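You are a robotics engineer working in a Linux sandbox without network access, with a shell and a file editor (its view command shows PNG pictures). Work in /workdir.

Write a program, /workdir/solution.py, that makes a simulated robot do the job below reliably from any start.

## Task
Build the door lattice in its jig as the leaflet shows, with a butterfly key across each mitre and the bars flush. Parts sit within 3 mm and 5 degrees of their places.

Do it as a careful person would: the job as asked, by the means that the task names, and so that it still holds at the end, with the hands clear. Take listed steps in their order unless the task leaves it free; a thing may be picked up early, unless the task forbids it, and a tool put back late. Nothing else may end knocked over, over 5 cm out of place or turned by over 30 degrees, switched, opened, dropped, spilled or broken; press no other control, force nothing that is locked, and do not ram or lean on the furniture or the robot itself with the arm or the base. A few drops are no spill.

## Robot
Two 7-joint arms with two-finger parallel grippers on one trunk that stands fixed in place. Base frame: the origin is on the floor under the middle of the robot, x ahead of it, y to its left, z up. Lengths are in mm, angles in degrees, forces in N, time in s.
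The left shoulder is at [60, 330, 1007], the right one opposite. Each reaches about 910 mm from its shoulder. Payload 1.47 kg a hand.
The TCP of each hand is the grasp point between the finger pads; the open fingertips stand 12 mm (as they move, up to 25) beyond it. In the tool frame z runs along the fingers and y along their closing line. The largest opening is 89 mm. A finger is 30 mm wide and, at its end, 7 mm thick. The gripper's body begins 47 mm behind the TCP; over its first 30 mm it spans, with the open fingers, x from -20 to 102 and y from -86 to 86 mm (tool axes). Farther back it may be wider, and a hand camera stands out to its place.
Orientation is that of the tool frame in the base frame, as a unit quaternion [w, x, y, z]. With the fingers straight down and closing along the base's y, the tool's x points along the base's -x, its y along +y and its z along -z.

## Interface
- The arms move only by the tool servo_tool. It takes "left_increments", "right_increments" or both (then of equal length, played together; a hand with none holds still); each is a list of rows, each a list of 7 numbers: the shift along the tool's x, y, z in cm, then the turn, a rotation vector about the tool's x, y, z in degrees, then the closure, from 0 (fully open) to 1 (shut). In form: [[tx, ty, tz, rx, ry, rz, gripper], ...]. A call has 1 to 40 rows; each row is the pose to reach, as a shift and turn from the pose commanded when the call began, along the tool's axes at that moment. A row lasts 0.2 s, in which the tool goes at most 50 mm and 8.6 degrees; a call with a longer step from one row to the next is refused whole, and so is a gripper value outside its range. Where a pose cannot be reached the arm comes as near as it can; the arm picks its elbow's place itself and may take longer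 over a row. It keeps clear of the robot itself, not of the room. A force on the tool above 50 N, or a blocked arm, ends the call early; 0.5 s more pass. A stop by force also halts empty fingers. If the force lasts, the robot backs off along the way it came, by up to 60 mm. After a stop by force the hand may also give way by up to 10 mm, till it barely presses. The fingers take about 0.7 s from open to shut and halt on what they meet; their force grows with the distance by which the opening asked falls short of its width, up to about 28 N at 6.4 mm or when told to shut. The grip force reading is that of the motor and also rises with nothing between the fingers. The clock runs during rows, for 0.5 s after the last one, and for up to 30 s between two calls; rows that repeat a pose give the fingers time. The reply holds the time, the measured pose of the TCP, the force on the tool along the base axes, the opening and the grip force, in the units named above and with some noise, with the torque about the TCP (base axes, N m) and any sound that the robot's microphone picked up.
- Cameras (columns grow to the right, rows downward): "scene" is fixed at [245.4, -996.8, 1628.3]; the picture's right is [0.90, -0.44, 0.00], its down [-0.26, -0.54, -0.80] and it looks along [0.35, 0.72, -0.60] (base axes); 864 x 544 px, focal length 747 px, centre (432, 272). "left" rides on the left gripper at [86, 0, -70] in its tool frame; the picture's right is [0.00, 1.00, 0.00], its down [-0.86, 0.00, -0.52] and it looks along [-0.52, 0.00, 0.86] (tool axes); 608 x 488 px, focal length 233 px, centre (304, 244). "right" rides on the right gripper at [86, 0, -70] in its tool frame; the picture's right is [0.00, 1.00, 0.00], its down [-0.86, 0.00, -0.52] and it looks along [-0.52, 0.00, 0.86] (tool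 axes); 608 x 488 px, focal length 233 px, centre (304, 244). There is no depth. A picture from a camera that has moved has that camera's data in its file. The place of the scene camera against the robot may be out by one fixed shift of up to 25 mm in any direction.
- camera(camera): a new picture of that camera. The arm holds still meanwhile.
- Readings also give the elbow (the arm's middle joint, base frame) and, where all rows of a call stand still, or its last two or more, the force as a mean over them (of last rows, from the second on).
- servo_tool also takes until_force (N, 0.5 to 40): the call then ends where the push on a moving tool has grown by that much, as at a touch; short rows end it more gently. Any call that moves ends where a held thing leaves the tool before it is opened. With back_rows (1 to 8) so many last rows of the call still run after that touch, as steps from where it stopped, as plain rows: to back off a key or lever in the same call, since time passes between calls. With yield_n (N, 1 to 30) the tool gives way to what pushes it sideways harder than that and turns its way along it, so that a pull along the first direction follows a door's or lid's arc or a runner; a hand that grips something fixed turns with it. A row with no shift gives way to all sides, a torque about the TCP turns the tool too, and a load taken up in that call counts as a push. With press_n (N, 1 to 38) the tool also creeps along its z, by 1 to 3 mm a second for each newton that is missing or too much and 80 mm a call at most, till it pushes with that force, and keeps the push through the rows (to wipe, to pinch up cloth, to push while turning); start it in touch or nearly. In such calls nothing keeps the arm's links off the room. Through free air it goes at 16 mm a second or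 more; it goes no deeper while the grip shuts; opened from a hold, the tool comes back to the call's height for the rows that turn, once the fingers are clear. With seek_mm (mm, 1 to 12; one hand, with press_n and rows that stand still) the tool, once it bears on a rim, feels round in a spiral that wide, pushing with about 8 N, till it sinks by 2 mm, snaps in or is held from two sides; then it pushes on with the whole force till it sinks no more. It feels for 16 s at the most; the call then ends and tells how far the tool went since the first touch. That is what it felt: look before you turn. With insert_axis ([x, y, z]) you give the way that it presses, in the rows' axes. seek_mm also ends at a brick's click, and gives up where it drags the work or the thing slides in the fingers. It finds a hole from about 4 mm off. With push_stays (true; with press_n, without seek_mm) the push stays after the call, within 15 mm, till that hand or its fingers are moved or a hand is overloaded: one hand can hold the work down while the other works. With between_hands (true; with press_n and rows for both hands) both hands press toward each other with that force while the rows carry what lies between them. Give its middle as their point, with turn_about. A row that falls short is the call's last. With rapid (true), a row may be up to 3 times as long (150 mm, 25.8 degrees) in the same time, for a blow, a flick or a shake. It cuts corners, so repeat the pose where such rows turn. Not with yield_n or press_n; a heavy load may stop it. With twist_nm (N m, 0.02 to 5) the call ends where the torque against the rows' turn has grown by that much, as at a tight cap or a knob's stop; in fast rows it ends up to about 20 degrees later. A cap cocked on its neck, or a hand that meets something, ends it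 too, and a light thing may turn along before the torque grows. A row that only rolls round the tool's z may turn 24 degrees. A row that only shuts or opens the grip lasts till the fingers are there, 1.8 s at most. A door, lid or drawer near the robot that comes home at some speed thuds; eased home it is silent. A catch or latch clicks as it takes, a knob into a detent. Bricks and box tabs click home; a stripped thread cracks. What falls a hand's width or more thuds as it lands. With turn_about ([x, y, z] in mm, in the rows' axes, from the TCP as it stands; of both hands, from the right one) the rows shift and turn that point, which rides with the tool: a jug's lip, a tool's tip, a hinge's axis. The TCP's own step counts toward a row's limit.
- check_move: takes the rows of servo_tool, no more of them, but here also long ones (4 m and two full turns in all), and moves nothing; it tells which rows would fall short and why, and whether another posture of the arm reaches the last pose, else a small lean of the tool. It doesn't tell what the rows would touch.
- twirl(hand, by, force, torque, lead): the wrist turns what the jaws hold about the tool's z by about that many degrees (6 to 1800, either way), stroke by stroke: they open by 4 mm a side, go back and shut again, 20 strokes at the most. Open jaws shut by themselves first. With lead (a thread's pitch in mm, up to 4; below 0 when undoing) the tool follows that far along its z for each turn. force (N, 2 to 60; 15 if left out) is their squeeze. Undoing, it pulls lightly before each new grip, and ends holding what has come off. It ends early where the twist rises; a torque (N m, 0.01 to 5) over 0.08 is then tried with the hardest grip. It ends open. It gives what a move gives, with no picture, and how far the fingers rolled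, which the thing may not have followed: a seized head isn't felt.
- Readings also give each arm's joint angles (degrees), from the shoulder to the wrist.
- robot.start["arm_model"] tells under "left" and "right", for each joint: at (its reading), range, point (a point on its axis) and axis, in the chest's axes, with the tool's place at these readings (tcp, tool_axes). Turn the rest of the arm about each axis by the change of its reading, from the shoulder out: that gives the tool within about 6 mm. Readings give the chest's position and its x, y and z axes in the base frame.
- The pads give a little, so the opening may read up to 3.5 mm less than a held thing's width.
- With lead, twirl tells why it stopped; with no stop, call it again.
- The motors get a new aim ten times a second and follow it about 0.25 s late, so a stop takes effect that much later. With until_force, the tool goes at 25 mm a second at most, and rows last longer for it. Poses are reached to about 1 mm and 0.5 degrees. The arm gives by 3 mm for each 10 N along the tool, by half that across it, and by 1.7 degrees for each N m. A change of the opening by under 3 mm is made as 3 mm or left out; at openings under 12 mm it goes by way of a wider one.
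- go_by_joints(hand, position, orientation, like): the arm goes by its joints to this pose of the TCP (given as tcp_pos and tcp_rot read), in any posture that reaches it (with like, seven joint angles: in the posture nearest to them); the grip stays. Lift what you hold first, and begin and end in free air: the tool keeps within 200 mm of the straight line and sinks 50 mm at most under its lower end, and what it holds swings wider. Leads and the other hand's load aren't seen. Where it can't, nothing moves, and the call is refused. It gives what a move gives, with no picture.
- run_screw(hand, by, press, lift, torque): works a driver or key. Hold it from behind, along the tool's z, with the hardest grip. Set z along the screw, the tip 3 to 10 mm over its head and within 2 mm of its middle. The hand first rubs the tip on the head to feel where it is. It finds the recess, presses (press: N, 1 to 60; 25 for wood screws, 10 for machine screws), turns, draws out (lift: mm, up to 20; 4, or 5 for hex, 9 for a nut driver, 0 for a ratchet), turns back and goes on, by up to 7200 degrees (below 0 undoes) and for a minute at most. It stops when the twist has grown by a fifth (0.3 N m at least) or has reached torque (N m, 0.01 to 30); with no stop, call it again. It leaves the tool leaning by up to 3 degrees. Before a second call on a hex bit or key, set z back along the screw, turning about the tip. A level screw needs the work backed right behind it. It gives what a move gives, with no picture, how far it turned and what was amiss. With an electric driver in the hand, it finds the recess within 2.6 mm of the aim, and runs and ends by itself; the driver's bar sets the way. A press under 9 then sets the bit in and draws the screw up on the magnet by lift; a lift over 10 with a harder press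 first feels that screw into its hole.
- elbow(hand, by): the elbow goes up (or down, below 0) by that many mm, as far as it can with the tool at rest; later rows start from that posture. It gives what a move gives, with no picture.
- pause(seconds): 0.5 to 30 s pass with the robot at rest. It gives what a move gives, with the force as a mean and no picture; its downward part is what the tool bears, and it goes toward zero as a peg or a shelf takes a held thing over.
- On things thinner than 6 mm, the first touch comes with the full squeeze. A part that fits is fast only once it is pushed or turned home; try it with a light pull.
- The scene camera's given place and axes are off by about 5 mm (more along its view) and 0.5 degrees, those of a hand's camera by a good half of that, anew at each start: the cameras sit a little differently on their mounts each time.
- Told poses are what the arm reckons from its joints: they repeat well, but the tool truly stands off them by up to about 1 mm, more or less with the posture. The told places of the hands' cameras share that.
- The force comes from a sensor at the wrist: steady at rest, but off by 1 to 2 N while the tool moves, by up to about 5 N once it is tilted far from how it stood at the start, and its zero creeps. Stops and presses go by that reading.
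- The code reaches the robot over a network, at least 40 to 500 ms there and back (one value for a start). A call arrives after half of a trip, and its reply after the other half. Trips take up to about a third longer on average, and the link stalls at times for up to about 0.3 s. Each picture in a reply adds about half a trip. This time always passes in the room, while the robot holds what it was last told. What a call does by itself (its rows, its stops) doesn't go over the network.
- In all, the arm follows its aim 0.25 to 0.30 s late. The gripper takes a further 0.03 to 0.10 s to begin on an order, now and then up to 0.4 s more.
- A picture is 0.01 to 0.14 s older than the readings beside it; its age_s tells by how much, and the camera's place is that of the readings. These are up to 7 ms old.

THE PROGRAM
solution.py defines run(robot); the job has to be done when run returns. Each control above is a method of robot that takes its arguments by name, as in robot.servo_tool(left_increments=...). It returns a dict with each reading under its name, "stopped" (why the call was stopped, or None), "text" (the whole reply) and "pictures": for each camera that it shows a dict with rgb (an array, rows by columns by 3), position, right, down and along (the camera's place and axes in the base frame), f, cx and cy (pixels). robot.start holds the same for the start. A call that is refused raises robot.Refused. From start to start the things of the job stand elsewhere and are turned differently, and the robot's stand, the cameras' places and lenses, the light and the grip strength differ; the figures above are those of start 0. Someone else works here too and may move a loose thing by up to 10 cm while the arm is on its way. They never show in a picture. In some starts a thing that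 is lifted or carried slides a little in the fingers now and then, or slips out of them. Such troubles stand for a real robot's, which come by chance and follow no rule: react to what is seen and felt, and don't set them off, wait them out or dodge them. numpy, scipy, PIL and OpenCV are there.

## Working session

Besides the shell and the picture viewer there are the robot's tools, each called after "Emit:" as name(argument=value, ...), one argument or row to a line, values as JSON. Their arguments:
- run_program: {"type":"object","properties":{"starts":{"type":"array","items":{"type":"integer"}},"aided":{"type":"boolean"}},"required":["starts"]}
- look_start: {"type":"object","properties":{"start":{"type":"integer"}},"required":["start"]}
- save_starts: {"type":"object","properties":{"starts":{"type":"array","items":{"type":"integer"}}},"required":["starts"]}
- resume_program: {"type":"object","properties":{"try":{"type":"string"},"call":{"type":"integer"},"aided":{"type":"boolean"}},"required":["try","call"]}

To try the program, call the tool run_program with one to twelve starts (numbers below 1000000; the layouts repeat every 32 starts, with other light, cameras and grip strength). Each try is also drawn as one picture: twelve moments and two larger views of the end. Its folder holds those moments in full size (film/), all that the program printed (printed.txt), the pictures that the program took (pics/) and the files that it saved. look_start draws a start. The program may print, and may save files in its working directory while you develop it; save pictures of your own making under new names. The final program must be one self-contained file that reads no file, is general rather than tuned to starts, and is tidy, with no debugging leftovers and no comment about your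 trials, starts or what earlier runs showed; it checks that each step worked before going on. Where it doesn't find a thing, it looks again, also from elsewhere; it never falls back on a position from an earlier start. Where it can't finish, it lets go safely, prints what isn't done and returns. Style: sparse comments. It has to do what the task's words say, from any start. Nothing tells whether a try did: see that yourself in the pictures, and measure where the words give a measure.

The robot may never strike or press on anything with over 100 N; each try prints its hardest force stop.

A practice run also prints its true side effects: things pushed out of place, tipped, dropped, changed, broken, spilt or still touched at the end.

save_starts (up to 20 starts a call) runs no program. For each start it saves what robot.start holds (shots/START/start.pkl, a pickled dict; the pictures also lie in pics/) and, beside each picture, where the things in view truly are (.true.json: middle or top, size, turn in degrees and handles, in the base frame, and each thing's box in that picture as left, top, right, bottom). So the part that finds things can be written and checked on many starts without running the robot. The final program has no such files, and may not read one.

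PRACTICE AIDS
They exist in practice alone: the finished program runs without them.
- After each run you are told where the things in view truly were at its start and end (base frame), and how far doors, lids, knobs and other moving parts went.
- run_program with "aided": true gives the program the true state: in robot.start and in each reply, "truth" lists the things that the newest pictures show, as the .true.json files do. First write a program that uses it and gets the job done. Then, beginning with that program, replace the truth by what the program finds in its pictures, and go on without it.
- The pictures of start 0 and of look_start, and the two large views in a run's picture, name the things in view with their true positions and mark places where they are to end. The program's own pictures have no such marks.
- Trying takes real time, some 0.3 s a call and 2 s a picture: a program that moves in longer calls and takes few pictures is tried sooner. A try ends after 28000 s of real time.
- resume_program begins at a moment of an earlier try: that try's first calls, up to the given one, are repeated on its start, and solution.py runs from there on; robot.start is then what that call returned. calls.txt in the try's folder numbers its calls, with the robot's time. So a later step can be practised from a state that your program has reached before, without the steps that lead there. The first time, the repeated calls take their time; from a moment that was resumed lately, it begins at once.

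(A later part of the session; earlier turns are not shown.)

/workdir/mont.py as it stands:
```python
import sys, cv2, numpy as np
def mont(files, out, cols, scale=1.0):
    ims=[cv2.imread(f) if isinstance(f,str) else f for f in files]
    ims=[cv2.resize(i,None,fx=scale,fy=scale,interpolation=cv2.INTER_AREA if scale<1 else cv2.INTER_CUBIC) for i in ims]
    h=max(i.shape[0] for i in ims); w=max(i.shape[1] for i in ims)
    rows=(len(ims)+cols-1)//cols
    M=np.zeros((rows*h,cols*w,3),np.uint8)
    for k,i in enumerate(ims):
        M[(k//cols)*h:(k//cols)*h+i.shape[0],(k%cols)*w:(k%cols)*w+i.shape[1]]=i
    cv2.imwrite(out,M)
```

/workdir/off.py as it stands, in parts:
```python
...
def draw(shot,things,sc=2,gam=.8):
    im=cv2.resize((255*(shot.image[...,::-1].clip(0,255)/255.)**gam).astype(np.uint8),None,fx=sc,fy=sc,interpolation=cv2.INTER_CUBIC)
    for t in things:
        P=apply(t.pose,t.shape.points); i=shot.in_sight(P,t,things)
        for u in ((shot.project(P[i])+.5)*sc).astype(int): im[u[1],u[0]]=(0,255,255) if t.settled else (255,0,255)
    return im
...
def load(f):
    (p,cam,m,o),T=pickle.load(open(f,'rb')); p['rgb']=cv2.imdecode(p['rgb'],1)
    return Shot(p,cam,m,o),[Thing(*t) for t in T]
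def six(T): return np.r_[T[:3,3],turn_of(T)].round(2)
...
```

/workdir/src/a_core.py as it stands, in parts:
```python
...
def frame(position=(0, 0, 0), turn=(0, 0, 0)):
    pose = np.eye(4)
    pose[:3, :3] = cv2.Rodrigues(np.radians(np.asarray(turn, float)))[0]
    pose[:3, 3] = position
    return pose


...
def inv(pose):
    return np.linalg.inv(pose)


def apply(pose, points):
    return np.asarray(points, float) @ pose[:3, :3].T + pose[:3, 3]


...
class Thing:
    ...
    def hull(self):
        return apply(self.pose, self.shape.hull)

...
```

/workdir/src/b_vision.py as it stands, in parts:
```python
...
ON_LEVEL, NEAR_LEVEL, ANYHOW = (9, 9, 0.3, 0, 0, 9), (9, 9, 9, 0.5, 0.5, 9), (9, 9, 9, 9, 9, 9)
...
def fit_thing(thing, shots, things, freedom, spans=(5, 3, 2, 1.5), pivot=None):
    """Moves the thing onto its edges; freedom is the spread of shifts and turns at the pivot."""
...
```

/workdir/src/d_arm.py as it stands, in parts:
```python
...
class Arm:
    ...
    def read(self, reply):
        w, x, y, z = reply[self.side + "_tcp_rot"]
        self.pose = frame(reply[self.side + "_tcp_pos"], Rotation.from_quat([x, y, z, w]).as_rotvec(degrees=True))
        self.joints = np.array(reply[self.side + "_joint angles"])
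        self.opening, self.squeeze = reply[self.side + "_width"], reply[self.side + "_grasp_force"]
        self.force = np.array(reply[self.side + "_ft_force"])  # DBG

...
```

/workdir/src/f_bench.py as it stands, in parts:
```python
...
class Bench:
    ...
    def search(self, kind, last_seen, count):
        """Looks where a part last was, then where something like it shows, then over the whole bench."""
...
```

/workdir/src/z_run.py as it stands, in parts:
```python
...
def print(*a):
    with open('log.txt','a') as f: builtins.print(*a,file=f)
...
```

```bash
cd /workdir; cat off.py; cat > t21.py <<'E'
from off import *
ims=[]
for a in sys.argv[1:]:
    r,n,c=a.split(':')
    s,T=load(f'runs/{r}_start{n}/s{int(c):04d}.pkl')
    p=min([t for t in T if not t.settled],key=lambda t:np.linalg.norm((t.hull.mean(0)-apply(s.tool,(0,0,60)))))
    ims.append(draw(s,T,1.5))
    e=p.pose
    for dy in (0,1.5,3):
      for sp in ((7,4,3,2,1.5),(3,2,1.5),(2,1.5,1.5)):
        p.pose=e@frame((0,dy,0)); sh=fit_thing(p,[s],T,ON_LEVEL,sp); print(a,dy,sp,round(sh,2),six(inv(e)@p.pose))
mont(ims,'tmp/a.png',2)
E
OMP_NUM_THREADS=1 python t21.py 030:92:222 030:92:238; sed -n 92,116p runs/030_start92/log.txt | cut -c1-220
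```

```text
import glob,pickle,time,sys
exec(''.join(open(f).read() for f in sorted(glob.glob('src/[a-y]_*.py'))))
from mont import mont
np.set_printoptions(precision=2,suppress=True,linewidth=170)
def survey_data(n):
    D=pickle.load(open(sorted(glob.glob(f'runs/*_start{n}/survey.pkl'))[0],'rb')); S=[]
    for side,p,pose,w in D:
        told=frame(p['position'],turn_of(np.array([p['right'],p['down'],p['along']]).T)); s=Shot(p,told,inv(pose)@told,w); s.side=side; S.append(s)
    return S
def draw(shot,things,sc=2,gam=.8):
    im=cv2.resize((255*(shot.image[...,::-1].clip(0,255)/255.)**gam).astype(np.uint8),None,fx=sc,fy=sc,interpolation=cv2.INTER_CUBIC)
    for t in things:
        P=apply(t.pose,t.shape.points); i=shot.in_sight(P,t,things)
        for u in ((shot.project(P[i])+.5)*sc).astype(int): im[u[1],u[0]]=(0,255,255) if t.settled else (255,0,255)
    return im
JIGS={0:(722,79),1:(671,28),2:(622,129),3:(670,29),4:(720,29),5:(621,-21),6:(720,-72),7:(671,-21),8:(671,30),9:(621,79),10:(671,79),11:(621,-22),12:(620,29),13:(672,78),14:(671,-72),15:(570.5,-20.4),16:(721,28),17:(670,128),18:(722,27),19:(672,-20),20:(720,78),21:(671,-21),22:(672,77),23:(670,78),24:(721,-22),25:(622,80),26:(722,-20),27:(621,28),28:(720,78),29:(721,129),30:(720,30),31:(622,77)}
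import json,os
def tour_data(n):
    J,D=pickle.load(open(sorted(glob.glob(f'runs/*_start{n}/tour.pkl'))[0],'rb'))
    return Thing('jig',J,True),[Shot(*d) for d in D]
NOM=np.eye(4); NOM[:3,:3]=np.array([[0,1,0],[-.8568,0,-.5157],[-.5157,0,.8568]]).T; NOM[:3,3]=(86,0,-70)
def pic(f,opening=89):
    j=json.load(open(f[:-3]+'json')); j['rgb']=cv2.imread(f)[...,::-1]
    return Shot(j,frame(j['position'],turn_of(np.array([j['right'],j['down'],j['along']]).T)),NOM,opening)
def calib_data(n,side):
    d=os.path.dirname(sorted(glob.glob(f'runs/*_start{n}/tour.pkl'))[0])
    return [pic(f) for f in sorted(glob.glob(f'{d}/pics/*_{side}.png'))[2:-6]]
class FakeRobot:
    start=pickle.load(open('shots/0/start.pkl','rb'))
def scene_data(n): return [Thing(k,p) for k,p in pickle.load(open(f'tmp/scene{n}.pkl','rb'))]
def load(f):
    (p,cam,m,o),T=pickle.load(open(f,'rb')); p['rgb']=cv2.imdecode(p['rgb'],1)
    return Shot(p,cam,m,o),[Thing(*t) for t in T]
def six(T): return np.r_[T[:3,3],turn_of(T)].round(2)
def unpack(d):
    p,cam,m,o=d; p=dict(p); p['rgb']=cv2.imdecode(p['rgb'],1); return Shot(p,cam,m,o)
def tour2(n):
    J,D=pickle.load(open(sorted(glob.glob(f'runs/*_start{n}/tour2.pkl'))[-1],'rb'))
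    jig=Thing('jig',J,True); S=[unpack(d) for d in D]
    own=Thing('jig',J); fit_thing(own,[S[0],S[5]],[],(9,9,9,0,0,9),(6,4,3,2))
    for s in S[:6]: s.camera=J@inv(own.pose)@s.camera
    for s in S: fit_camera(s,[jig],[jig])
    return jig,S
def dbg(*a,**k): print(*a)
def loadm(f):
    D,T=pickle.load(open(f,'rb')); return [unpack(d) for d in D],[Thing(*t) for t in T]
030:92:222 0 (7, 4, 3, 2, 1.5) 0.01 [-0.02  0.04 -0.15  0.   -0.    0.  ]
030:92:222 0 (3, 2, 1.5) 0.01 [-0.01  0.04 -0.15  0.   -0.    0.  ]
030:92:222 0 (2, 1.5, 1.5) 0.02 [-0.02  0.02 -0.13  0.   -0.   -0.  ]
030:92:222 1.5 (7, 4, 3, 2, 1.5) 0.01 [-0.02  0.04 -0.15  0.   -0.    0.  ]
030:92:222 1.5 (3, 2, 1.5) 1.0 [-0.02  1.44  0.17  0.    0.    0.05]
030:92:222 1.5 (2, 1.5, 1.5) 1.0 [-0.02  1.44  0.17  0.    0.    0.05]
030:92:222 3 (7, 4, 3, 2, 1.5) 1.0 [-0.02  1.45  0.17  0.    0.    0.05]
030:92:222 3 (3, 2, 1.5) 1.0 [-0.02  1.44  0.17  0.    0.    0.05]
030:92:222 3 (2, 1.5, 1.5) 1.0 [-0.02  1.45  0.17  0.    0.    0.05]
030:92:238 0 (7, 4, 3, 2, 1.5) 0.13 [ 0.    0.03 -0.1   0.   -0.   -0.  ]
030:92:238 0 (3, 2, 1.5) 0.12 [ 0.    0.03 -0.1   0.   -0.   -0.  ]
030:92:238 0 (2, 1.5, 1.5) 0.18 [-0.04 -0.02  0.02  0.   -0.    0.01]
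030:92:238 1.5 (7, 4, 3, 2, 1.5) 0.12 [ 0.01  0.03 -0.1   0.   -0.   -0.  ]
030:92:238 1.5 (3, 2, 1.5) 1.0 [ 0.05  1.65 -0.04  0.    0.   -0.02]
030:92:238 1.5 (2, 1.5, 1.5) 1.0 [ 0.05  1.65 -0.03  0.    0.   -0.02]
030:92:238 3 (7, 4, 3, 2, 1.5) 1.0 [ 0.05  1.65 -0.04  0.    0.   -0.02]
030:92:238 3 (3, 2, 1.5) 1.0 [ 0.05  1.65 -0.04  0.    0.   -0.02]
030:92:238 3 (2, 1.5, 1.5) 1.0 [ 0.06  1.65 -0.04  0.    0.   -0.02]
212    caught 0.49 [-0.02 -0.32] [-0.8 -0.2  0.5]
212   insert 0.49 [-0.13 -0.05  0.56 -0.12 -0.1   0.22] [-0.8 -0.2  0.5]
213 loosen 2.4 1.9 0.1
213   open 43.2 45.6 [-0.3 -0.1 -0.5]
217 measured 0.91
217 OFFSETS 0.77 0.34 [ 0.55 -0.36  0.22 -0.19  0.03 -0.07]
217 ##### left rail
217 == rail left (array([ 0. , 40.3,  4.3]), -90, 14, 43.3, array([0., 0., 0.])) 45.3 16.5 [710.88 543.09 739.96  -0.     0.     6.46] [720.9  188.63 747.92   0.     0.   179.96] None
222 seen 0.03 [ 0.11 -1.78 -0.2   0.   -0.   -0.  ] drift [-0.  0.  0.] 64.4
222 TROUBLE the rail isn't where it was
235 inspect [711.19 541.34 754.92]
235 found rail 1.0 [710.91 542.75 740.06  -0.    -0.     6.45]
235 == rail left (array([ 0. , 40.3,  4.3]), -90, 14, 43.3, array([0., 0., 0.])) 45.3 17.1 [710.91 542.75 740.06  -0.    -0.     6.45] [720.9  188.63 747.92   0.     0.   179.96] None
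238 seen 0.16 [-0.01 -1.46 -0.09  0.   -0.    0.04] drift [ 0.  0. -0.] 64.4
238 TROUBLE the rail isn't where it was
252 inspect [711.07 541.3  754.92]
252 found rail 1.0 [710.68 542.81 739.89  -0.     0.     6.47]
252 == rail left (array([ 0. , 40.3,  4.3]), -90, 14, 43.3, array([0., 0., 0.])) 45.3 17.8 [710.68 542.81 739.89  -0.     0.     6.47] [720.9  188.63 747.92   0.     0.   179.96] None
255 seen 0.07 [ 0.47 -1.52 -0.13  0.   -0.   -0.02] drift [0. 0. 0.] 64.4
255 TROUBLE the rail isn't where it was
268 inspect [711.32 541.35 754.92]
268 found rail 1.0 [710.54 542.7  740.03  -0.    -0.     6.48]
268 == rail left (array([ 0. , 40.3,  4.3]), -90, 14, 43.3, array([0., 0., 0.])) 45.3 18.4 [710.54 542.7  740.03  -0.    -0.     6.48] [720.9  188.63 747.92   0.     0.   179.96] None
271 seen 1.0 [ 0.37 -0.12  0.06  0.    0.    0.01] drift [-0.  0.  0.] 64.4
273 seen 1.0 [-0.02  0.18 -0.21  0.   -0.   -0.01] drift [-0.  0.  0.] 45.6
```

View /workdir/tmp/a.png

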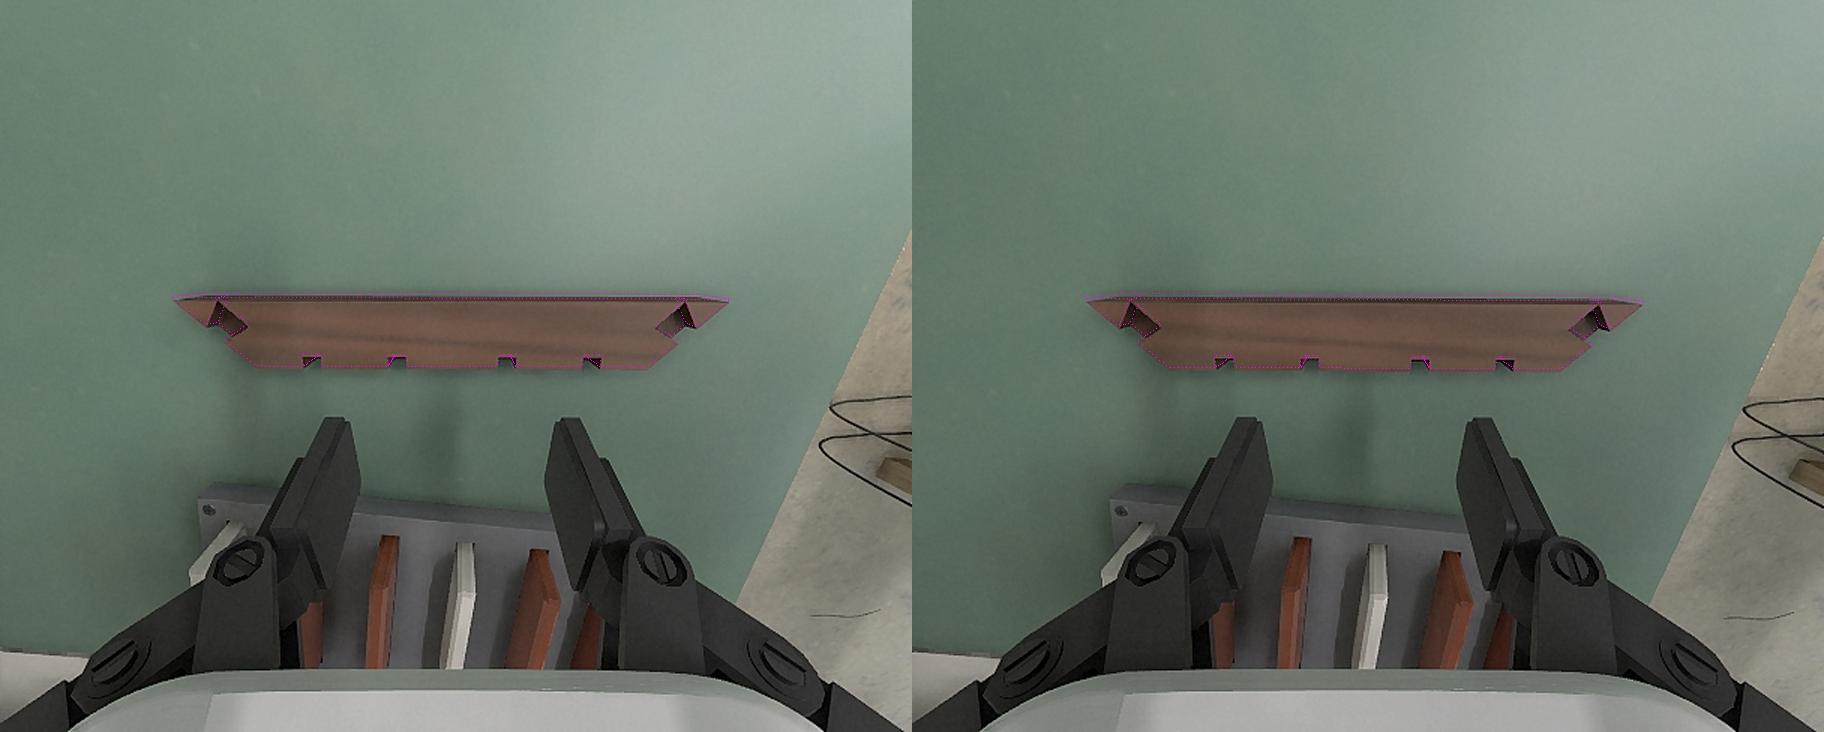

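```bash
cd /workdir; cat ed.py; sed -n 55,76p runs/030_start92/log.txt | cut -c1-200; echo; grep -n "far rail" -A26 runs/030_start102/log.txt | cut -c1-200 | head -60
```

```text
def sub(f,a,b):
    f='src/'+f; s=open(f).read(); assert s.count(a)==1,(f,a,s.count(a)); open(f,'w').write(s.replace(a,b))
def cut(f,a,b,new):
    f='src/'+f; s=open(f).read(); i=s.index(a); j=s.index(b,i) if b else len(s); open(f,'w').write(s[:i]+new+s[j:])
141 shot
141 held 1.0 slip [ 0.6   0.46  0.    0.   -0.   -0.04] w 43.2
146 shot
146 held 0.99 slip [-0.01 -0.   -0.    0.   -0.   -0.01] w 43.2
148 shot
148 held 0.97 slip [ 0.    0.03 -0.    0.   -0.   -0.  ] w 43.2
150    caught 3.42 [-1.05  0.35] [-0.1  0.  -1.2]
152    caught -0.68 [ 1.55 -0.75] [-0.3 -0.6  1.8]
152   insert -0.68 [-0.88 -1.82 -0.4  -0.48  0.22 -0.03] [-0.3 -0.6  1.8]
153 loosen 0.0 1.9 1.9
155 loosen 2.4 2.4 0.1
155   open 43.2 45.6 [-0.9 -0.2  1.4]
159 measured 0.18
159 TROUBLE the rail isn't where it was put
170 inspect [830.36  79.56 754.92]
170 anyhow rail 0.99 [835.36  79.33 752.69 -14.55 -14.65  89.13]
181 inspect [720.82  79.63 754.92]
181 FINAL near rail 0.99 [0.4  0.11]
181 FINAL right rail 0.97 [ 0.17 -0.  ]
181 OFFSETS 6.48 10.01 [ -0.21  -5.54   4.77 -18.61  -0.07   0.04]
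181 == rail left (array([36.8,  0. , 10. ]), 180, 20, 32, array([0., 0., 0.])) 36.6 17.8 [835.36  79.33 752.69 -14.55 -14.65  89.13] [625.98 304.7  739.92   0.     0.   150.  ] None
184 seen 0.98 [-0.   -0.17 -0.07 -0.    0.01 -0.02] drift [ 0.14  0.04 -0.3 ] 64.8

56:142 ##### far rail
57-142 == rail left (array([10.9,  0. ,  5. ]), 180, 20, 32, array([0., 0., 0.])) 45 14.2 [ 800.92  245.26  739.43    0.      0.   -173.16] [625.68 204.84 739.33   0.     0.   150.  ] None
58-146 seen 1.0 [ 0.04  0.08 -0.04 -0.    0.   -0.08] drift [-0.46 -0.3   0.03] 64.4
59-148 seen 1.0 [ 0.13 -0.04  0.11 -0.    0.   -0.01] drift [-0.19 -0.32  0.19] 44.5
60-152 shot
61-152 held 1.0 slip [-0.1  -0.13  0.   -0.    0.    0.14] w 31.9
62-155 shot
63-155 held 1.0 slip [ 0.01 -0.07  0.   -0.    0.    0.01] w 31.9
64-157   open 31.9 36.4 [-0.2  0.3 -0.3]
65-158 == rail right (array([ 0. , 38.2,  4.3]), -90, 26, 43.3, array([0., 0., 0.])) 45.3 12.2 [625.68 204.84 739.33   0.     0.   150.  ] [829.82 -70.06 747.33   0.     0.    90.03] None
66-166 seen 1.0 [-0.25 -0.87 -0.02 -0.    0.    0.24] drift [-0.07 -0.01  0.03] 64.7
67-168 seen 1.0 [-0.1  -0.26  0.14 -0.    0.    0.02] drift [0. 0. 0.] 44.8
68-172 shot
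69-172 held 0.98 slip [-0.01 -0.15 -0.    0.    0.   -0.05] w 43.1
70-174 shot
71-174 held 0.96 slip [ 0.19 -0.01 -0.    0.    0.    0.03] w 43.1
72-176 shot
73-176 held 0.99 slip [-0.13 -0.   -0.    0.    0.   -0.01] w 43.1
74-178    caught 5.58 [-0.3  -0.15] [-0.9  1.1 -1.4]
75-180    caught 4.18 [0.1  0.25] [-2.3  0.7 -0.1]
76-182    caught 0.98 [-0.4   0.15] [-0.7  1.1 -1.5]
77-182   insert 0.98 [ 0.19  0.47  0.9   0.12 -0.11 -0.04] [-0.7  1.1 -1.5]
78-183 loosen 1.4 1.9 0.1
79-183   open 43.1 44.5 [-0.7  0.9 -0.5]
80-187 measured 0.56
81-187 OFFSETS 4.08 8.67 [ 1.29  1.57  7.03 -4.3   0.19  0.26]
82-187 == rail right (array([ 0. , 39. ,  4.3]), -90, 22, 43.3, array([0., 0., 0.])) 45.3 12.8 [828.24 -68.77 754.35  -3.53  -3.22  90.25] [829.82 -70.06 747.33   0.     0.    90.03] None
--
137:296 FINAL far rail 0.96 [ 0.4  -0.14]
138-296 FINAL left rail 0.96 [0.61 0.26]
139-296 ##### far left key
140-296 == key right (array([ 0. , -7. ,  9.5]), 90, 40, 27.7, array([0., 0., 0.])) 40.7 8.4 [ 555.46 -348.35  739.33    0.     -0.   -178.71] [829.76  38.94 761.33   0.     0.   -44.97] None
141-303 seen 1.0 [-0.27 -0.04  0.01  0.    0.   -0.04] drift [-0.02  0.81  0.34] 64.4
142-305 seen 1.0 [ 0.07  0.13  0.02 -0.   -0.    0.36] drift [0.   0.87 0.16] 40.3
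143-309 shot
144-309 held 0.95 slip [-0.41 -0.17  0.    0.   -0.    0.13] w 28.0
145-315 shot
146-315 held 1.0 slip [ 0.23 -0.56 -0.   -0.   -0.   -0.14] w 28.0
147-317 shot
148-317 held 1.0 slip [ 0.07 -0.04 -0.   -0.   -0.   -0.15] w 28.0
149-319    caught 5.52 [ 0.34 -0.11] [-1.4  0.8 -2.2]
150-321    caught 0.02 [-0.66  0.19] [-2.3  0.4  1. ]
151-321   insert 0.02 [-0.47 -0.26  0.04  0.1  -0.16 -0.16] [-2.3  0.4  1. ]
152-322   open 28.0 31.9 [-1.7  1.3  0.5]
153-326 measured 0.95
154-326 OFFSETS 0.44 -0.44 [-0.42  0.06 -0.46 -0.1  -0.01  0.05]
155-326 ##### far right key
156-326 == key right (array([-14.5,   0. ,   9.5]), 0, 30, 15.6, array([0., 0., 0.])) 28.6 8.5 [ 557.43 -412.26  739.33   -0.     -0.    -69.39] [ 829.87 -179.06  761.33    0.      0.     45.03] None
157-330 seen 1.0 [ 0.4   0.48  0.01 -0.    0.    0.33] drift [ 0.06  0.88 -0.36] 64.7
158-332 seen 1.0 [-0.13 -0.16  0.   -0.   -0.    0.45] drift [-0.23  0.71 -0.23] 28.8
159-336 shot
160-336 held 1.0 slip [ 0.13  0.19 -0.   -0.   -0.   -0.04] w 16.0
161-341 shot
162-341 held 0.86 slip [-0.23 -0.13 -1.75 -0.   -0.   -0.08] w 16.0
163-341   WIDE 1.0 [-0.23 -0.13 -1.75 -0.   -0.   -0.08]
--
207:411 FINAL far rail 0.92 [0.27 0.02]
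208-411 FINAL left rail 0.94 [0.57 0.24]
209-411 FINAL far left key 1.0 [ 0.47 -0.1 ]
210-411 FINAL far right key 1.0 [ 0.43 -0.17]
```

```bash
cd /workdir; ls runs | tail -30; python - <<'E'
import glob,re
for f in sorted(glob.glob('runs/0[23]*_start*/log.txt')):
    L=open(f).read().splitlines()
    for i,l in enumerate(L):
        if '== rail' in l and '-90,' in l:
            seg=[]
            for m in L[i+1:]:
                if '#####' in m or '==' in m: break
                if any(k in m for k in('insert','loosen','open ','OFFSETS','TROUBLE')): seg.append(' '.join(m.split()[1:])[:90])
            print(f[5:-8], re.search(r'-90, \d+, [\d.]+',l).group(0), ' | '.join(seg)[:330])
E
```

```text
023_start9
024_start6
025_start6
026_start6
027_start6
028_start6
029_start80
029_start81
029_start82
029_start83
029_start84
029_start85
029_start86
029_start87
029_start88
029_start89
029_start90
029_start91
030_start100
030_start101
030_start102
030_start103
030_start92
030_start93
030_start94
030_start95
030_start96
030_start97
030_start98
030_start99
020_start0 -90, 26, 43.3 insert 0.42 [-0.2 -0.32 0.7 -0.46 -0.09 0.06] [-1.3 -0.4 0.1] | open 43.1 45.9 [-0.3 0. -0.2] | OFFSETS 0.32 0.16 [ 0.24 0.04 0.04 -0.15 0.04 -0.04]
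020_start1 -90, 18, 43.3 insert -0.04 [-0.14 -0.28 0.15 -0.33 0.17 0.13] [-2.5 1.8 2.1] | open 43.2 46.0 [-0.2 1. -0.6] | TROUBLE the rail isn't where it was put
020_start1 -90, 14, 31.3 insert 1.01 [ 0.18 0.01 1.27 -0.14 0.23 0.13] [-0.7 1.7 0.1] | open 31.2 34.3 [-0.4 0.8 -0.6] | TROUBLE the rail isn't where it was put | OFFSETS 10.39 9.1 [ 5.69 3.97 4.43 -0.57 -2.07 2.03]
020_start1 -90, 14, 43.3 insert 0.04 [ 0.34 -0.33 0.11 -0.14 0.15 0.17] [ 0.2 0.9 -0.5] | open 43.2 46.3 [ 0. 1.1 -0.4] | TROUBLE the rail isn't where it was put
020_start1 -90, 22, 31.3 insert 12.6 [-0.87 0.45 12.83 0.1 0.34 0.07] [0.1 2.1 0.8] | insert 14.66 [-0.57 -0.66 14.99 -0.14 0.28 0.44] [ 0.4 1.4 -0.2] | insert 10.37 [ 0.01 0.61 10.2 -0.06 -0.23 0.18] [0.9 1. 1.7] | TROUBLE the rail has slid in the fingers | open 31.7 34.3 [ 0.7 0.8 -0.1]
020_start1 -90, 26, 31.3 insert 1.06 [-0.46 1.07 1.07 0.13 0.12 -0.11] [-0.8 2.2 -0.3] | open 31.2 34.1 [ 0.1 1.8 -0.1] | OFFSETS 3.06 7.46 [ 0.96 1.06 3.26 -1.3 -1.77 0.66] | OFFSETS 0.48 0.06 [ 0.29 -0.06 -0.04 -0.29 0.01 0.13]
020_start10 -90, 14, 43.3 insert -0.38 [-0.53 -0.12 -0.24 -0.25 -0.11 -0.05] [ 0.2 -0.5 3.4] | open 43.2 46.5 [-0.6 0.5 3.2] | OFFSETS 3.52 1.92 [0.54 0.01 0.81 3.37 0.11 0.99] | OFFSETS 1.4 1.29 [ 0.09 1.35 0.45 2.84 -0.02 -0.01]
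020_start10 -90, 14, 43.3 TROUBLE the rail isn't where it was
020_start10 -90, 14, 43.3 TROUBLE the rail isn't where it was
020_start10 -90, 18, 43.3 TROUBLE the rail isn't where it was
020_start10 -90, 14, 43.3 insert -0.79 [ 0.38 -0.14 -0.84 0.1 -0.12 -0. ] [-0.7 -0.6 0.5] | open 43.2 46.5 [-0.7 -0.6 0.5] | TROUBLE the rail isn't where it was put | TROUBLE no rail is to be seen | TROUBLE no rail is to be seen | TROUBLE no rail is to be seen | TROUBLE no rail is to be seen | TROUBLE no rail is to be seen | TROUBLE no rail is to be seen
020_start13 -90, 14, 43.3 insert 0.3 [-0.21 -0.27 0.43 -0.24 -0.25 -0.06] [-0.1 0.6 0.2] | open 43.2 46.0 [ 0. 0.4 -0.1] | TROUBLE the rail isn't where it was put
020_start13 -90, 18, 31.3 insert 0.58 [ 0.18 0.11 0.36 0.1 -0.2 -0.12] [ 0.1 0.3 -0.5] | open 31.3 34.0 [-0.4 0.3 -0.6] | OFFSETS 0.45 0.43 [ 0.25 -0.2 0.21 0.17 -0.08 0.06]
020_start14 -90, 14, 43.3 insert 0.54 [-0.1 -0.35 0.48 0.11 0.01 -0.12] [-0.4 -0.5 0.7] | open 43.2 45.9 [-0.2 -0.1 -0.3] | TROUBLE the rail isn't where it was put | TROUBLE no rail lies so that it can be taken | TROUBLE no rail lies so that it can be taken | TROUBLE no rail lies so that it can be taken | TROUBLE no rail lies so that it can be taken | TR
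020_start2 -90, 14, 43.3 insert -0.45 [ 0.49 0.29 -0.42 -0.05 -0.08 0.19] [-0.3 -0.3 -0.4] | open 43.2 46.0 [-0.2 -0.3 -0.2] | TROUBLE the rail isn't where it was put | TROUBLE no rail lies so that it can be taken | TROUBLE no rail lies so that it can be taken | TROUBLE no rail lies so that it can be taken | TROUBLE no rail lies so that it can be taken 
020_start22 -90, 14, 43.3 insert 0.49 [-0.41 -0.37 0.62 -0.24 -0.05 0.15] [-0.1 -0.7 0.1] | open 43.2 46.0 [ 0. -0.3 -0.5] | TROUBLE the rail isn't where it was put
020_start22 -90, 18, 31.3 insert -1.48 [-0.51 -1.22 -1.45 -0.09 -0.03 -0.08] [-1.7 0.4 2.1] | open 31.2 34.0 [-0.4 0. 0. ] | OFFSETS 5.91 8.86 [ 5.41 0.98 4.05 -1.81 -1.99 0.54]
020_start22 -90, 26, 43.3 insert 4.84 [-0.74 -0.3 4.99 -0.24 -0.02 -0.04] [-1. 0.5 -0.4] | insert -0.44 [ 0.16 -0.28 -0.36 -0.15 -0.18 0.09] [-2.6 1.1 2.6] | open 43.2 46.0 [-0.3 0.1 -0.4] | TROUBLE the rail isn't where it was put | TROUBLE no rail is to be seen
020_start22 -90, 18, 43.3 insert 0.35 [ 0.21 -0.26 0.4 -0.09 -0.01 0.04] [-1. 0.1 0.4] | open 43.2 46.4 [ 0. -0.4 -0.5] | TROUBLE the rail isn't where it was put
020_start22 -90, 22, 43.3 insert 0.25 [-0.31 -0.07 0.26 -0.01 -0.15 0.07] [-0.8 0.7 -0.7] | open 43.2 46.0 [-0.5 0.4 -1.6] | TROUBLE the rail isn't where it was put | TROUBLE no rail lies so that it can be taken | TROUBLE no rail lies so that it can be taken | TROUBLE no rail lies so that it can be taken | TROUBLE no rail lies so that it can be taken | T
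020_start24 -90, 14, 43.3 open 43.2 46.0 [0.2 0.2 0. ]
020_start24 -90, 26, 31.3 insert -0.48 [-0.04 -0.45 -0.28 -0.12 0.17 0.08] [-0.9 1. 2.6] | open 31.2 34.1 [0. 0.3 2. ] | TROUBLE the rail isn't where it was put | TROUBLE no rail lies so that it can be taken | OFFSETS 13.0 24.26 [ 4.9 4.11 15.38 -15.47 2.17 -0.19] | TROUBLE no rail lies so that it can be taken | OFFSETS 7.59 8.79 [ 3.95 0.59 4.01 -10.95 
020_start4 -90, 26, 43.3 insert -0.5 [-0.03 -0.38 -0.49 -0.01 -0.3 -0.22] [-1.6 0.8 2.6] | open 43.2 45.9 [-0.4 0. -1. ] | TROUBLE the rail isn't where it was put | TROUBLE no rail lies so that it can be taken | TROUBLE no rail lies so that it can be taken | TROUBLE no rail lies so that it can be taken | TROUBLE no rail lies so that it can be taken | TR
020_start6 -90, 26, 43.3 TROUBLE the rail isn't where it was
020_start6 -90, 22, 43.3 insert -0.26 [ 0.42 -0.38 -0.1 -0.27 -0.07 0.01] [ 0.6 -1.5 2.8] | open 43.2 46.1 [ 0.5 -1.3 0.2] | OFFSETS 3.84 2.86 [0.28 1.72 1.4 3.53 0.25 0.93] | OFFSETS 1.07 0.89 [ 0.65 0.72 -0.04 2.78 0.07 0.05]
020_start8 -90, 14, 43.3 TROUBLE the rail slipped out of the fingers
020_start8 -90, 18, 43.3 insert 0.04 [-0.17 0.33 0.06 -0.04 0.01 -0.01] [-0.2 0.6 3. ] | open 43.1 45.9 [-0.4 0.7 0.4] | TROUBLE the rail isn't where it was put
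020_start8 -90, 18, 43.3 insert 0.03 [ 0.03 -0.02 0.12 -0.17 0.02 -0.03] [-0.4 0.1 0.1] | open 43.1 45.9 [-0.3 -0.1 -0.3] | TROUBLE the rail isn't where it was put
020_start8 -90, 14, 31.3 insert -0.1 [ 0.15 -0.29 0.2 -0.47 0.04 -0.02] [-1.9 0.8 3. ] | open 31.3 34.1 [-0.1 -0.3 0.1] | OFFSETS 4.82 9.56 [ 4.67 0.23 4.24 -2.23 -2.16 0.22]
020_start8 -90, 26, 43.3 insert -0.39 [-0.5 -0.17 -0.32 -0.11 0. 0.11] [ 0.2 -0.3 0.6] | open 43.1 45.9 [ 0. -0.1 -0.7] | TROUBLE the rail isn't where it was put | TROUBLE no rail is to be seen
020_start8 -90, 22, 31.3 TROUBLE the fingers didn't get round the rail | TROUBLE no rail lies so that it can be taken | TROUBLE no rail lies so that it can be taken | TROUBLE no rail lies so that it can be taken | TROUBLE no rail lies so that it can be taken | TROUBLE no rail lies so that it can be taken | TROUBLE no rail lies so that it can be taken | 
022_start0 -90, 26, 43.3 insert 0.06 [-0.2 -0.56 0.35 -0.48 -0.12 -0.07] [-1. 0.1 2.6] | loosen 2.8 1.9 0.0 | loosen 0.0 2.4 9.7 | loosen 2.5 2.2 0.1 | loosen 1.7 1.6 0.1 | open 43.1 44.8 [-0.4 -0.3 0.2] | OFFSETS 0.4 0.27 [ 0.07 -0.34 0.08 -0.21 -0.06 0.02]
022_start1 -90, 18, 43.3 insert 0.16 [-0.35 -0.45 0.19 -0.05 -0.05 -0.17] [ 0.1 1.4 -0.7] | loosen 1.3 1.9 0.1 | open 43.2 44.5 [-0.1 1.2 -0.6] | OFFSETS 0.26 0.29 [ 0.12 -0.01 0.21 0.26 -0. -0.05]
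022_start10 -90, 14, 43.3 insert 0.31 [-0.14 -0.59 0.38 -0.14 -0.14 0.05] [ 0.3 -0.7 0.9] | loosen 2.8 1.9 0.2 | loosen 2.3 2.4 0.0 | open 43.2 45.5 [ 0.4 -0.8 0.7] | OFFSETS 0.51 0.44 [-0.2 0.47 0.28 0.03 -0.07 -0. ]
022_start10 -90, 14, 43.3 insert -0.62 [-0.01 0.11 -0.63 0.02 -0.02 -0.17] [-1.2 -0.3 0.2] | loosen 2.1 1.9 0.1 | open 43.2 45.3 [-1. -0.6 0.4] | OFFSETS 0.34 -0.01 [ 0.21 0.21 -0.13 -0.02 0.05 0.01]
022_start14 -90, 14, 43.3 insert -0.19 [ 0.23 0.14 -0.19 -0. 0.08 0.04] [ 0. -0.5 0.2] | loosen 2.4 1.9 0.1 | open 43.2 45.6 [0.4 0. 0.4] | OFFSETS 0.35 1.08 [-0.07 -0.25 0.45 -0.52 0.22 0.04]
022_start16 -90, 26, 43.3 insert 0.46 [ 0.5 0.15 0.45 0.02 -0.11 0.26] [-0.2 0.3 0.3] | loosen 2.8 1.9 0.0 | loosen 2.3 2.4 0.1 | open 43.2 45.5 [-0.3 0.1 0.1] | OFFSETS 0.82 0.15 [0.53 0.53 0.06 0.13 0.02 0.04]
022_start16 -90, 26, 31.3 insert -0.02 [ 0.3 -0.33 -0.02 -0.01 -0.01 0.15] [-0.3 -0.5 0.5] | loosen 0.0 1.9 3.9 | loosen 2.3 2.4 0.1 | open 31.2 33.5 [-0.1 -0.2 0.2] | OFFSETS 0.46 0.29 [ 0.3 -0.34 0.1 -0.18 -0.07 0. ]
022_start18 -90, 26, 43.3 insert -0.26 [-0.25 -0.27 -0.11 -0.23 -0.03 0. ] [ 0.2 -0.1 0.1] | loosen 2.1 1.9 0.1 | open 43.2 45.3 [-0.2 0. 0.2] | OFFSETS 0.14 0.33 [-0.11 0.06 0.17 0.12 -0.06 0. ]
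022_start2 -90, 14, 43.3 insert 0.32 [ 0.44 -0.07 0.39 -0.13 0.14 -0.17] [ 0. 0. -0.4] | loosen 1.6 1.9 0.0 | open 43.2 44.8 [ 0. -0.2 0. ] | OFFSETS 0.36 0.16 [ 0.2 -0.27 0.09 -0.16 0.01 -0.01]
022_start22 -90, 14, 43.3 insert 1.33 [ 0.08 0.72 1.27 0.11 0.23 -0.08] [-0.4 0.1 0. ] | loosen 1.7 1.9 0.1 | open 43.2 44.9 [-0.5 -0.2 -0.2] | OFFSETS 0.26 0.28 [-0.01 0.09 -0.14 -0.31 0.15 0.02]
022_start24 -90, 14, 43.3 loosen 2.3 1.9 0.0 | open 43.2 45.5 [0.7 0.2 0.6]
022_start24 -90, 26, 31.3 insert -0.43 [-0.35 -0.08 0.18 -0.34 0.49 -0.07] [-0.1 0.1 0.4] | loosen 0.0 1.9 3.0 | loosen 2.3 2.4 0.0 | open 31.2 33.5 [0.1 0.3 0. ] | OFFSETS 0.34 0.07 [-0.03 0.3 0.02 0.07 0.01 -0.02]
022_start4 -90, 26, 43.3 insert 0.03 [-0.17 -0.24 0.24 -0.35 0.15 -0.03] [-2.2 1. 3.1] | loosen 1.9 1.9 0.1 | open 43.2 45.1 [-0.1 0. -0.2] | OFFSETS 0.5 0.14 [-0.01 -0.45 -0.02 -0.47 0.01 0.02]
022_start6 -90, 26, 43.3 insert -0.25 [ 0.04 -0.47 -0.1 -0.24 -0.14 0.12] [-0.1 -1.6 0.7] | loosen 2.0 1.9 0.0 | open 43.2 45.2 [ 0.7 -1.7 0.1] | OFFSETS 0.28 0.28 [ 0.21 0.03 0.09 0.07 0.08 -0.04]
022_start8 -90, 14, 43.3 insert -0.13 [ 0.32 -0.02 -0.05 -0.13 -0.09 0.21] [-0.3 0.5 0. ] | loosen 1.9 1.9 0.1 | open 43.1 45.0 [0.2 0.2 0.1] | OFFSETS 0.49 0.07 [0.47 0.11 0.03 0.07 0.01 0.01]
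022_start8 -90, 18, 43.3 insert 0.44 [ 0.61 -0.24 0.47 -0.05 -0.11 0.13] [ 0.1 0. -0.2] | loosen 1.2 1.9 0.1 | open 43.1 44.3 [-0.2 0.1 -0.1] | OFFSETS 0.43 0.13 [ 0.27 -0.31 0.05 -0.19 0.01 -0.01]
023_start1 -90, 18, 43.3 insert 0.22 [ 0.15 -0.43 0.25 -0.06 0.12 0.02] [-0.2 1.4 -1. ] | loosen 1.3 1.9 0.1 | open 43.2 44.5 [ 0.1 1.1 -0.6] | OFFSETS 0.53 0.18 [ 0.16 -0.38 0.11 0.04 0.02 0.05]
023_start16 -90, 26, 43.3 insert 0.28 [-0.07 0.42 0.22 0.09 0.04 0.51] [-0.1 1. -0.3] | loosen 2.0 1.9 0.0 | open 43.2 45.2 [-0.2 0. -0.1] | OFFSETS 0.57 -0.11 [ 0.56 0.01 -0.15 0.1 -0.01 0.03]
023_start16 -90, 26, 31.3 insert 0.01 [ 0.21 -0.27 0.11 -0.23 -0.05 -0.12] [-2.1 0.5 2.6] | loosen 2.8 1.9 0.1 | loosen 2.3 2.4 0.1 | open 31.2 33.5 [-1. 0.3 3.7] | OFFSETS 0.38 0.44 [-0.12 0.03 0.24 0.14 0.07 0.14]
023_start29 -90, 22, 43.3 insert -0.03 [-0.28 -0.44 0.19 -0.37 -0.04 -0.01] [ 0.1 -0.6 3.8] | loosen 2.4 1.9 0.0 | open 43.1 45.5 [-0.1 0.3 0.7] | OFFSETS 0.3 0.18 [ 0.28 -0.07 0.05 0.17 -0.04 0. ]
023_start3 -90, 18, 43.3 insert -0.27 [ 0.01 0.06 -0.24 -0.05 0.11 0.09] [-0.1 -0.2 0.5] | loosen 0.0 1.9 2.4 | loosen 2.4 2.4 0.0 | open 43.2 45.6 [ 0.2 -0.4 -0.1] | OFFSETS 0.55 0.42 [-0.32 0.22 0.26 0.49 -0.01 0.09]
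023_start6 -90, 26, 43.3 insert -0.56 [-0.08 -0.28 -0.35 -0.35 -0.22 -0.14] [ 0. -2.4 2.7] | loosen 1.7 1.9 0.0 | open 43.2 44.9 [ 0. -2.3 3.3] | OFFSETS 0.4 0.41 [-0.36 -0.11 0.26 0.11 0.05 0.02]
029_start80 -90, 26, 43.3 insert 0.01 [ 0.11 0.05 0.05 -0.07 -0.27 -0.01] [ 0.5 -0.1 -0.3] | loosen 2.0 1.9 0.1 | open 43.2 45.2 [ 0.5 0. -0.2] | OFFSETS 0.8 0.21 [ 0.71 0.23 0. 0.25 0.06 -0.05]
029_start80 -90, 22, 31.3 insert 0.07 [-0.27 -0.3 0.47 -0.48 0.14 0.08] [-0.2 -0.3 0.7] | loosen 1.2 1.9 0.1 | open 31.2 32.4 [ 0.2 -0.1 0.2] | OFFSETS 0.35 0.14 [-0.24 0.02 -0.22 0.4 0.12 -0.07]
029_start81 -90, 14, 43.3 TROUBLE the rail slipped out of the fingers
029_start81 -90, 18, 43.3 insert -0.21 [ 0.3 -0.45 -0.11 -0.18 -0.04 -0.03] [-0.3 0.6 0. ] | loosen 1.7 1.9 0.0 | open 43.2 44.9 [-0.4 0.6 -0.1] | OFFSETS 0.5 0.16 [ 0.21 -0.37 0.13 0.05 -0.01 0.03]
029_start81 -90, 14, 43.3 insert -0.17 [-0.57 0.27 -0.22 0.1 -0.11 -0.24] [0.5 0.2 0.2] | loosen 2.4 1.9 0.1 | open 43.2 45.6 [0.2 0.5 0.2] | OFFSETS 0.43 0.18 [ 0.13 0.19 0.04 0.04 0.06 -0.1 ]
029_start82 -90, 26, 43.3 insert 0.25 [-0.05 -0.38 0.4 -0.24 0.02 0.07] [ 1. -0.4 0.7] | loosen 0.0 1.9 2.5 | loosen 2.3 2.4 0.1 | open 43.3 45.6 [ 0.4 -0.3 0.2] | OFFSETS 0.43 0.12 [ 0.38 -0.04 0.04 0.25 -0. 0.03]
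029_start83 -90, 14, 31.3 insert -0.2 [ 0.26 -0.16 -0.32 0.11 0.08 -0.13] [-0.3 0.5 0.1] | loosen 0.9 1.9 0.1 | open 31.1 32.0 [-0.2 0.3 -0.2] | OFFSETS 0.71 0.26 [ 0.54 0.18 0.18 0.14 -0.02 -0.11]
029_start83 -90, 22, 43.3 insert 0.44 [-0.06 -0.39 0.52 -0.14 0.03 0.06] [-0.4 0.5 0.1] | loosen 0.4 1.9 0.0 | open 43.2 43.6 [-0.3 0.1 0. ] | OFFSETS 0.38 0.35 [ 0.27 -0.03 0.14 0.6 0.02 0. ]
029_start84 -90, 26, 43.3 insert -0.5 [-0.19 -0.3 -0.42 -0.13 0.07 -0.09] [-2.7 -0.1 2. ] | loosen 2.9 1.9 0.1 | loosen 0.0 2.4 9.3 | loosen 0.0 2.2 6.6 | loosen 1.3 1.6 0.1 | open 43.2 44.5 [-0.3 -0.7 -1.1] | OFFSETS 0.36 0.21 [-0.11 -0.3 0.15 -0.19 0. -0.02]
029_start85 -90, 22, 43.3 insert 0.11 [-0.12 -0.3 0.2 -0.14 0.01 0.05] [ 0. -0.2 1. ] | loosen 0.0 1.9 4.8 | loosen 0.0 2.4 8.7 | loosen 2.9 2.2 0.2 | loosen 1.3 1.6 0.1 | open 43.1 44.4 [-0.2 -0.3 0.9] | OFFSETS 0.34 0.87 [-0.12 0.08 0.48 0.64 0.1 0.07]
029_start86 -90, 14, 43.3 insert 0.46 [-0.01 -0.67 0.65 -0.36 0.11 0.15] [-0.8 0.3 0.6] | loosen 1.9 1.9 0.0 | open 43.1 45.0 [-0.3 0.1 0.2] | OFFSETS 0.43 0.31 [-0.27 -0.28 0.22 -0.21 -0.01 -0.02]
029_start87 -90, 14, 43.3 insert 1.37 [-0.16 0.6 1.35 0.04 0.52 -0.05] [-0.2 0.8 0.5] | loosen 0.0 1.9 2.7 | loosen 2.4 2.4 0.1 | open 43.1 45.5 [0.4 0.3 0. ] | OFFSETS 0.98 -0.04 [ 0.77 0.4 -0.23 0.06 -0.08 -0.08]
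029_start87 -90, 14, 43.3 TROUBLE the rail slipped out of the fingers
029_start87 -90, 18, 43.3 insert -1.78 [-0.19 -0.46 -1.68 -0.17 -0.18 -0.27] [0.2 0.7 3.5] | loosen 2.9 1.9 0.0 | loosen 2.4 2.4 0.1 | open 43.1 45.5 [0. 1.1 1.5] | OFFSETS 0.67 0.2 [ 0.55 -0.16 -0.01 0.12 0.08 -0.05]
029_start88 -90, 26, 31.3 insert -0.11 [-0.2 -0.15 -0.18 0.13 0.02 0. ] [-1. -0.6 -1. ] | loosen 1.5 1.9 0.0 | open 31.3 32.8 [-0.1 -0.5 -1.5] | OFFSETS 0.32 0.3 [-0.01 -0.28 0.26 -0.09 0. -0.02]
029_start90 -90, 26, 31.3 insert 0.08 [ 0.44 0.33 0.3 -0.32 -0.02 0.03] [-0.1 0.5 -0.3] | loosen 2.4 1.9 0.0 | open 31.3 33.7 [ 0.2 0.2 -0.5] | OFFSETS 0.61 0.18 [0.47 0.31 0.02 0.1 0.06 0.03]
029_start90 -90, 26, 43.3 insert -0.15 [ 0.4 -0.01 -0.01 -0.23 0.03 -0.07] [ 0.3 -0.3 0.5] | loosen 0.0 1.9 4.4 | loosen 0.0 2.4 4.4 | loosen 2.7 2.2 0.0 | loosen 0.0 1.6 4.6 | loosen 2.4 2.7 0.0 | open 43.2 45.6 [ 0.6 -0.4 0.5] | OFFSETS 0.3 0.35 [ 0.17 -0.17 0.1 0.11 -0.1 -0.03]
030_start100 -90, 26, 43.3 insert -0.44 [-0.17 -0.4 -0.23 -0.35 0.07 0.01] [-0.2 -0.2 2.4] | loosen 2.7 1.9 0.1 | loosen 2.7 2.4 0.1 | loosen 2.3 2.2 0.1 | open 43.3 45.6 [-0.2 0.1 -0.3] | OFFSETS 0.37 0.31 [ 0.29 0.13 0.09 -0.14 -0.08 0.03]
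030_start102 -90, 26, 43.3 insert 0.98 [ 0.19 0.47 0.9 0.12 -0.11 -0.04] [-0.7 1.1 -1.5] | loosen 1.4 1.9 0.1 | open 43.1 44.5 [-0.7 0.9 -0.5] | OFFSETS 4.08 8.67 [ 1.29 1.57 7.03 -4.3 0.19 0.26]
030_start102 -90, 22, 43.3 TROUBLE the rail isn't where it was | OFFSETS 4.89 9.45 [ 1.01 -3.18 4.61 -16.98 0.02 0.39]
030_start102 -90, 22, 31.3 insert -0.1 [ 0.06 -0.34 0.12 -0.38 0.01 -0. ] [-0.9 0.3 -0.4] | loosen 0.0 1.9 2.6 | loosen 0.0 2.4 4.0 | loosen 2.5 2.2 0.0 | loosen 1.4 1.6 0.0 | open 31.1 32.5 [-0.8 0.6 -0.7] | OFFSETS 0.34 0.22 [ 0.23 0.1 0.06 0.56 -0. 0.06]
030_start103 -90, 22, 43.3 insert 0.18 [0.35 0.18 0.18 0. 0.03 0.17] [0.4 0.5 0.1] | loosen 2.9 1.9 0.1 | loosen 2.4 2.4 0.0 | open 43.2 45.6 [1.1 0.3 0. ] | OFFSETS 0.49 0.7 [ 0.1 0.35 0.28 0.72 -0.1 0.06]
030_start92 -90, 22, 43.3 insert -0.68 [-0.88 -1.82 -0.4 -0.48 0.22 -0.03] [-0.3 -0.6 1.8] | loosen 0.0 1.9 1.9 | loosen 2.4 2.4 0.1 | open 43.2 45.6 [-0.9 -0.2 1.4] | TROUBLE the rail isn't where it was put | OFFSETS 6.48 10.01 [ -0.21 -5.54 4.77 -18.61 -0.07 0.04]
030_start92 -90, 26, 43.3 insert 0.49 [-0.13 -0.05 0.56 -0.12 -0.1 0.22] [-0.8 -0.2 0.5] | loosen 2.4 1.9 0.1 | open 43.2 45.6 [-0.3 -0.1 -0.5] | OFFSETS 0.77 0.34 [ 0.55 -0.36 0.22 -0.19 0.03 -0.07]
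030_start92 -90, 14, 43.3 TROUBLE the rail isn't where it was
030_start92 -90, 14, 43.3 TROUBLE the rail isn't where it was
030_start92 -90, 14, 43.3 TROUBLE the rail isn't where it was
030_start92 -90, 14, 43.3 insert 0.44 [-0.3 -0.26 0.41 0.04 -0.14 0.25] [-0.6 0. -0.1] | loosen 2.8 1.9 0.0 | loosen 2.8 2.4 0.0 | loosen 2.8 2.2 0.1 | loosen 1.6 1.6 0.0 | open 43.2 44.8 [0.3 0. 0. ] | OFFSETS 0.35 0.17 [-0.11 0.2 0.08 -0. 0.04 0.06]
030_start93 -90, 22, 43.3 insert 0.05 [-0.2 -0.24 0.06 -0.01 0. 0.14] [-1.1 -1.1 0. ] | loosen 1.0 1.9 0.0 | open 43.2 44.2 [-0.4 -0.9 -0.4] | OFFSETS 0.58 0.71 [-0.25 -0.07 0.18 0.85 -0.14 0.05]
030_start94 -90, 26, 43.3 insert -0.29 [-0.06 -0.04 -0.13 -0.25 -0.09 -0.12] [0. 0. 1.9] | loosen 2.7 1.9 0.0 | loosen 2.3 2.4 0.1 | open 43.3 45.6 [0.4 0. 0.1] | OFFSETS 0.24 -0.04 [-0.07 0.16 -0.13 0.2 0.02 0.03]
030_start94 -90, 22, 31.3 insert 0.02 [-0.26 -0.75 0.13 -0.26 -0.07 0. ] [-0.7 0.6 3.7] | loosen 2.6 1.9 0.0 | loosen 2.2 2.4 0.0 | open 31.2 33.4 [ 0.5 -0.1 0.5] | OFFSETS 0.28 0.11 [-0.1 0.22 -0.03 0.26 0.03 0.02]
030_start95 -90, 14, 31.3 TROUBLE the rail slipped out of the fingers
030_start96 -90, 26, 43.3 insert 0.0 [ 0.07 -0.36 0.22 -0.34 -0.11 -0. ] [ 0.4 0.1 -0.3] | loosen 2.1 1.9 0.1 | open 43.2 45.3 [ 0.4 -0.1 -0.4] | OFFSETS 0.36 0.33 [ 0.22 -0.23 0.17 -0.17 -0.05 -0.03]
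030_start97 -90, 18, 43.3 insert 0.15 [ 0.25 -0.26 0.11 0.07 -0.05 0. ] [-1.4 -0.2 1. ] | loosen 0.0 1.9 2.1 | loosen 2.5 2.4 0.1 | loosen 2.8 2.2 0.0 | loosen 1.4 1.6 0.3 | open 43.1 44.5 [-0.6 0.3 0.4] | OFFSETS 0.52 0.2 [-0.38 0.11 0.15 0.08 -0.01 0.1 ]
030_start98 -90, 14, 43.3 insert -0.27 [ 0.7 0.01 -0.15 -0.22 -0.26 0.25] [0. 1. 1.2] | loosen 2.7 1.9 0.0 | loosen 0.0 2.4 8.1 | loosen 2.7 2.2 0.1 | loosen 0.0 1.6 4.8 | loosen 2.4 2.7 0.1 | open 43.2 45.6 [ 0.2 -0.2 -0.4] | OFFSETS 0.4 0.31 [ 0.18 0.25 0.11 -0.07 0.08 0.03]
030_start99 -90, 18, 43.3 insert -0.04 [ 0.35 -0.48 -0.01 -0.05 -0.01 -0.1 ] [ 1.1 1.8 -0.1] | loosen 1.6 1.9 0.2 | open 43.2 44.8 [0.4 1.6 0.1] | OFFSETS 0.4 0.1 [ 0.13 -0.3 0.02 -0.23 0.01 0.04]
```

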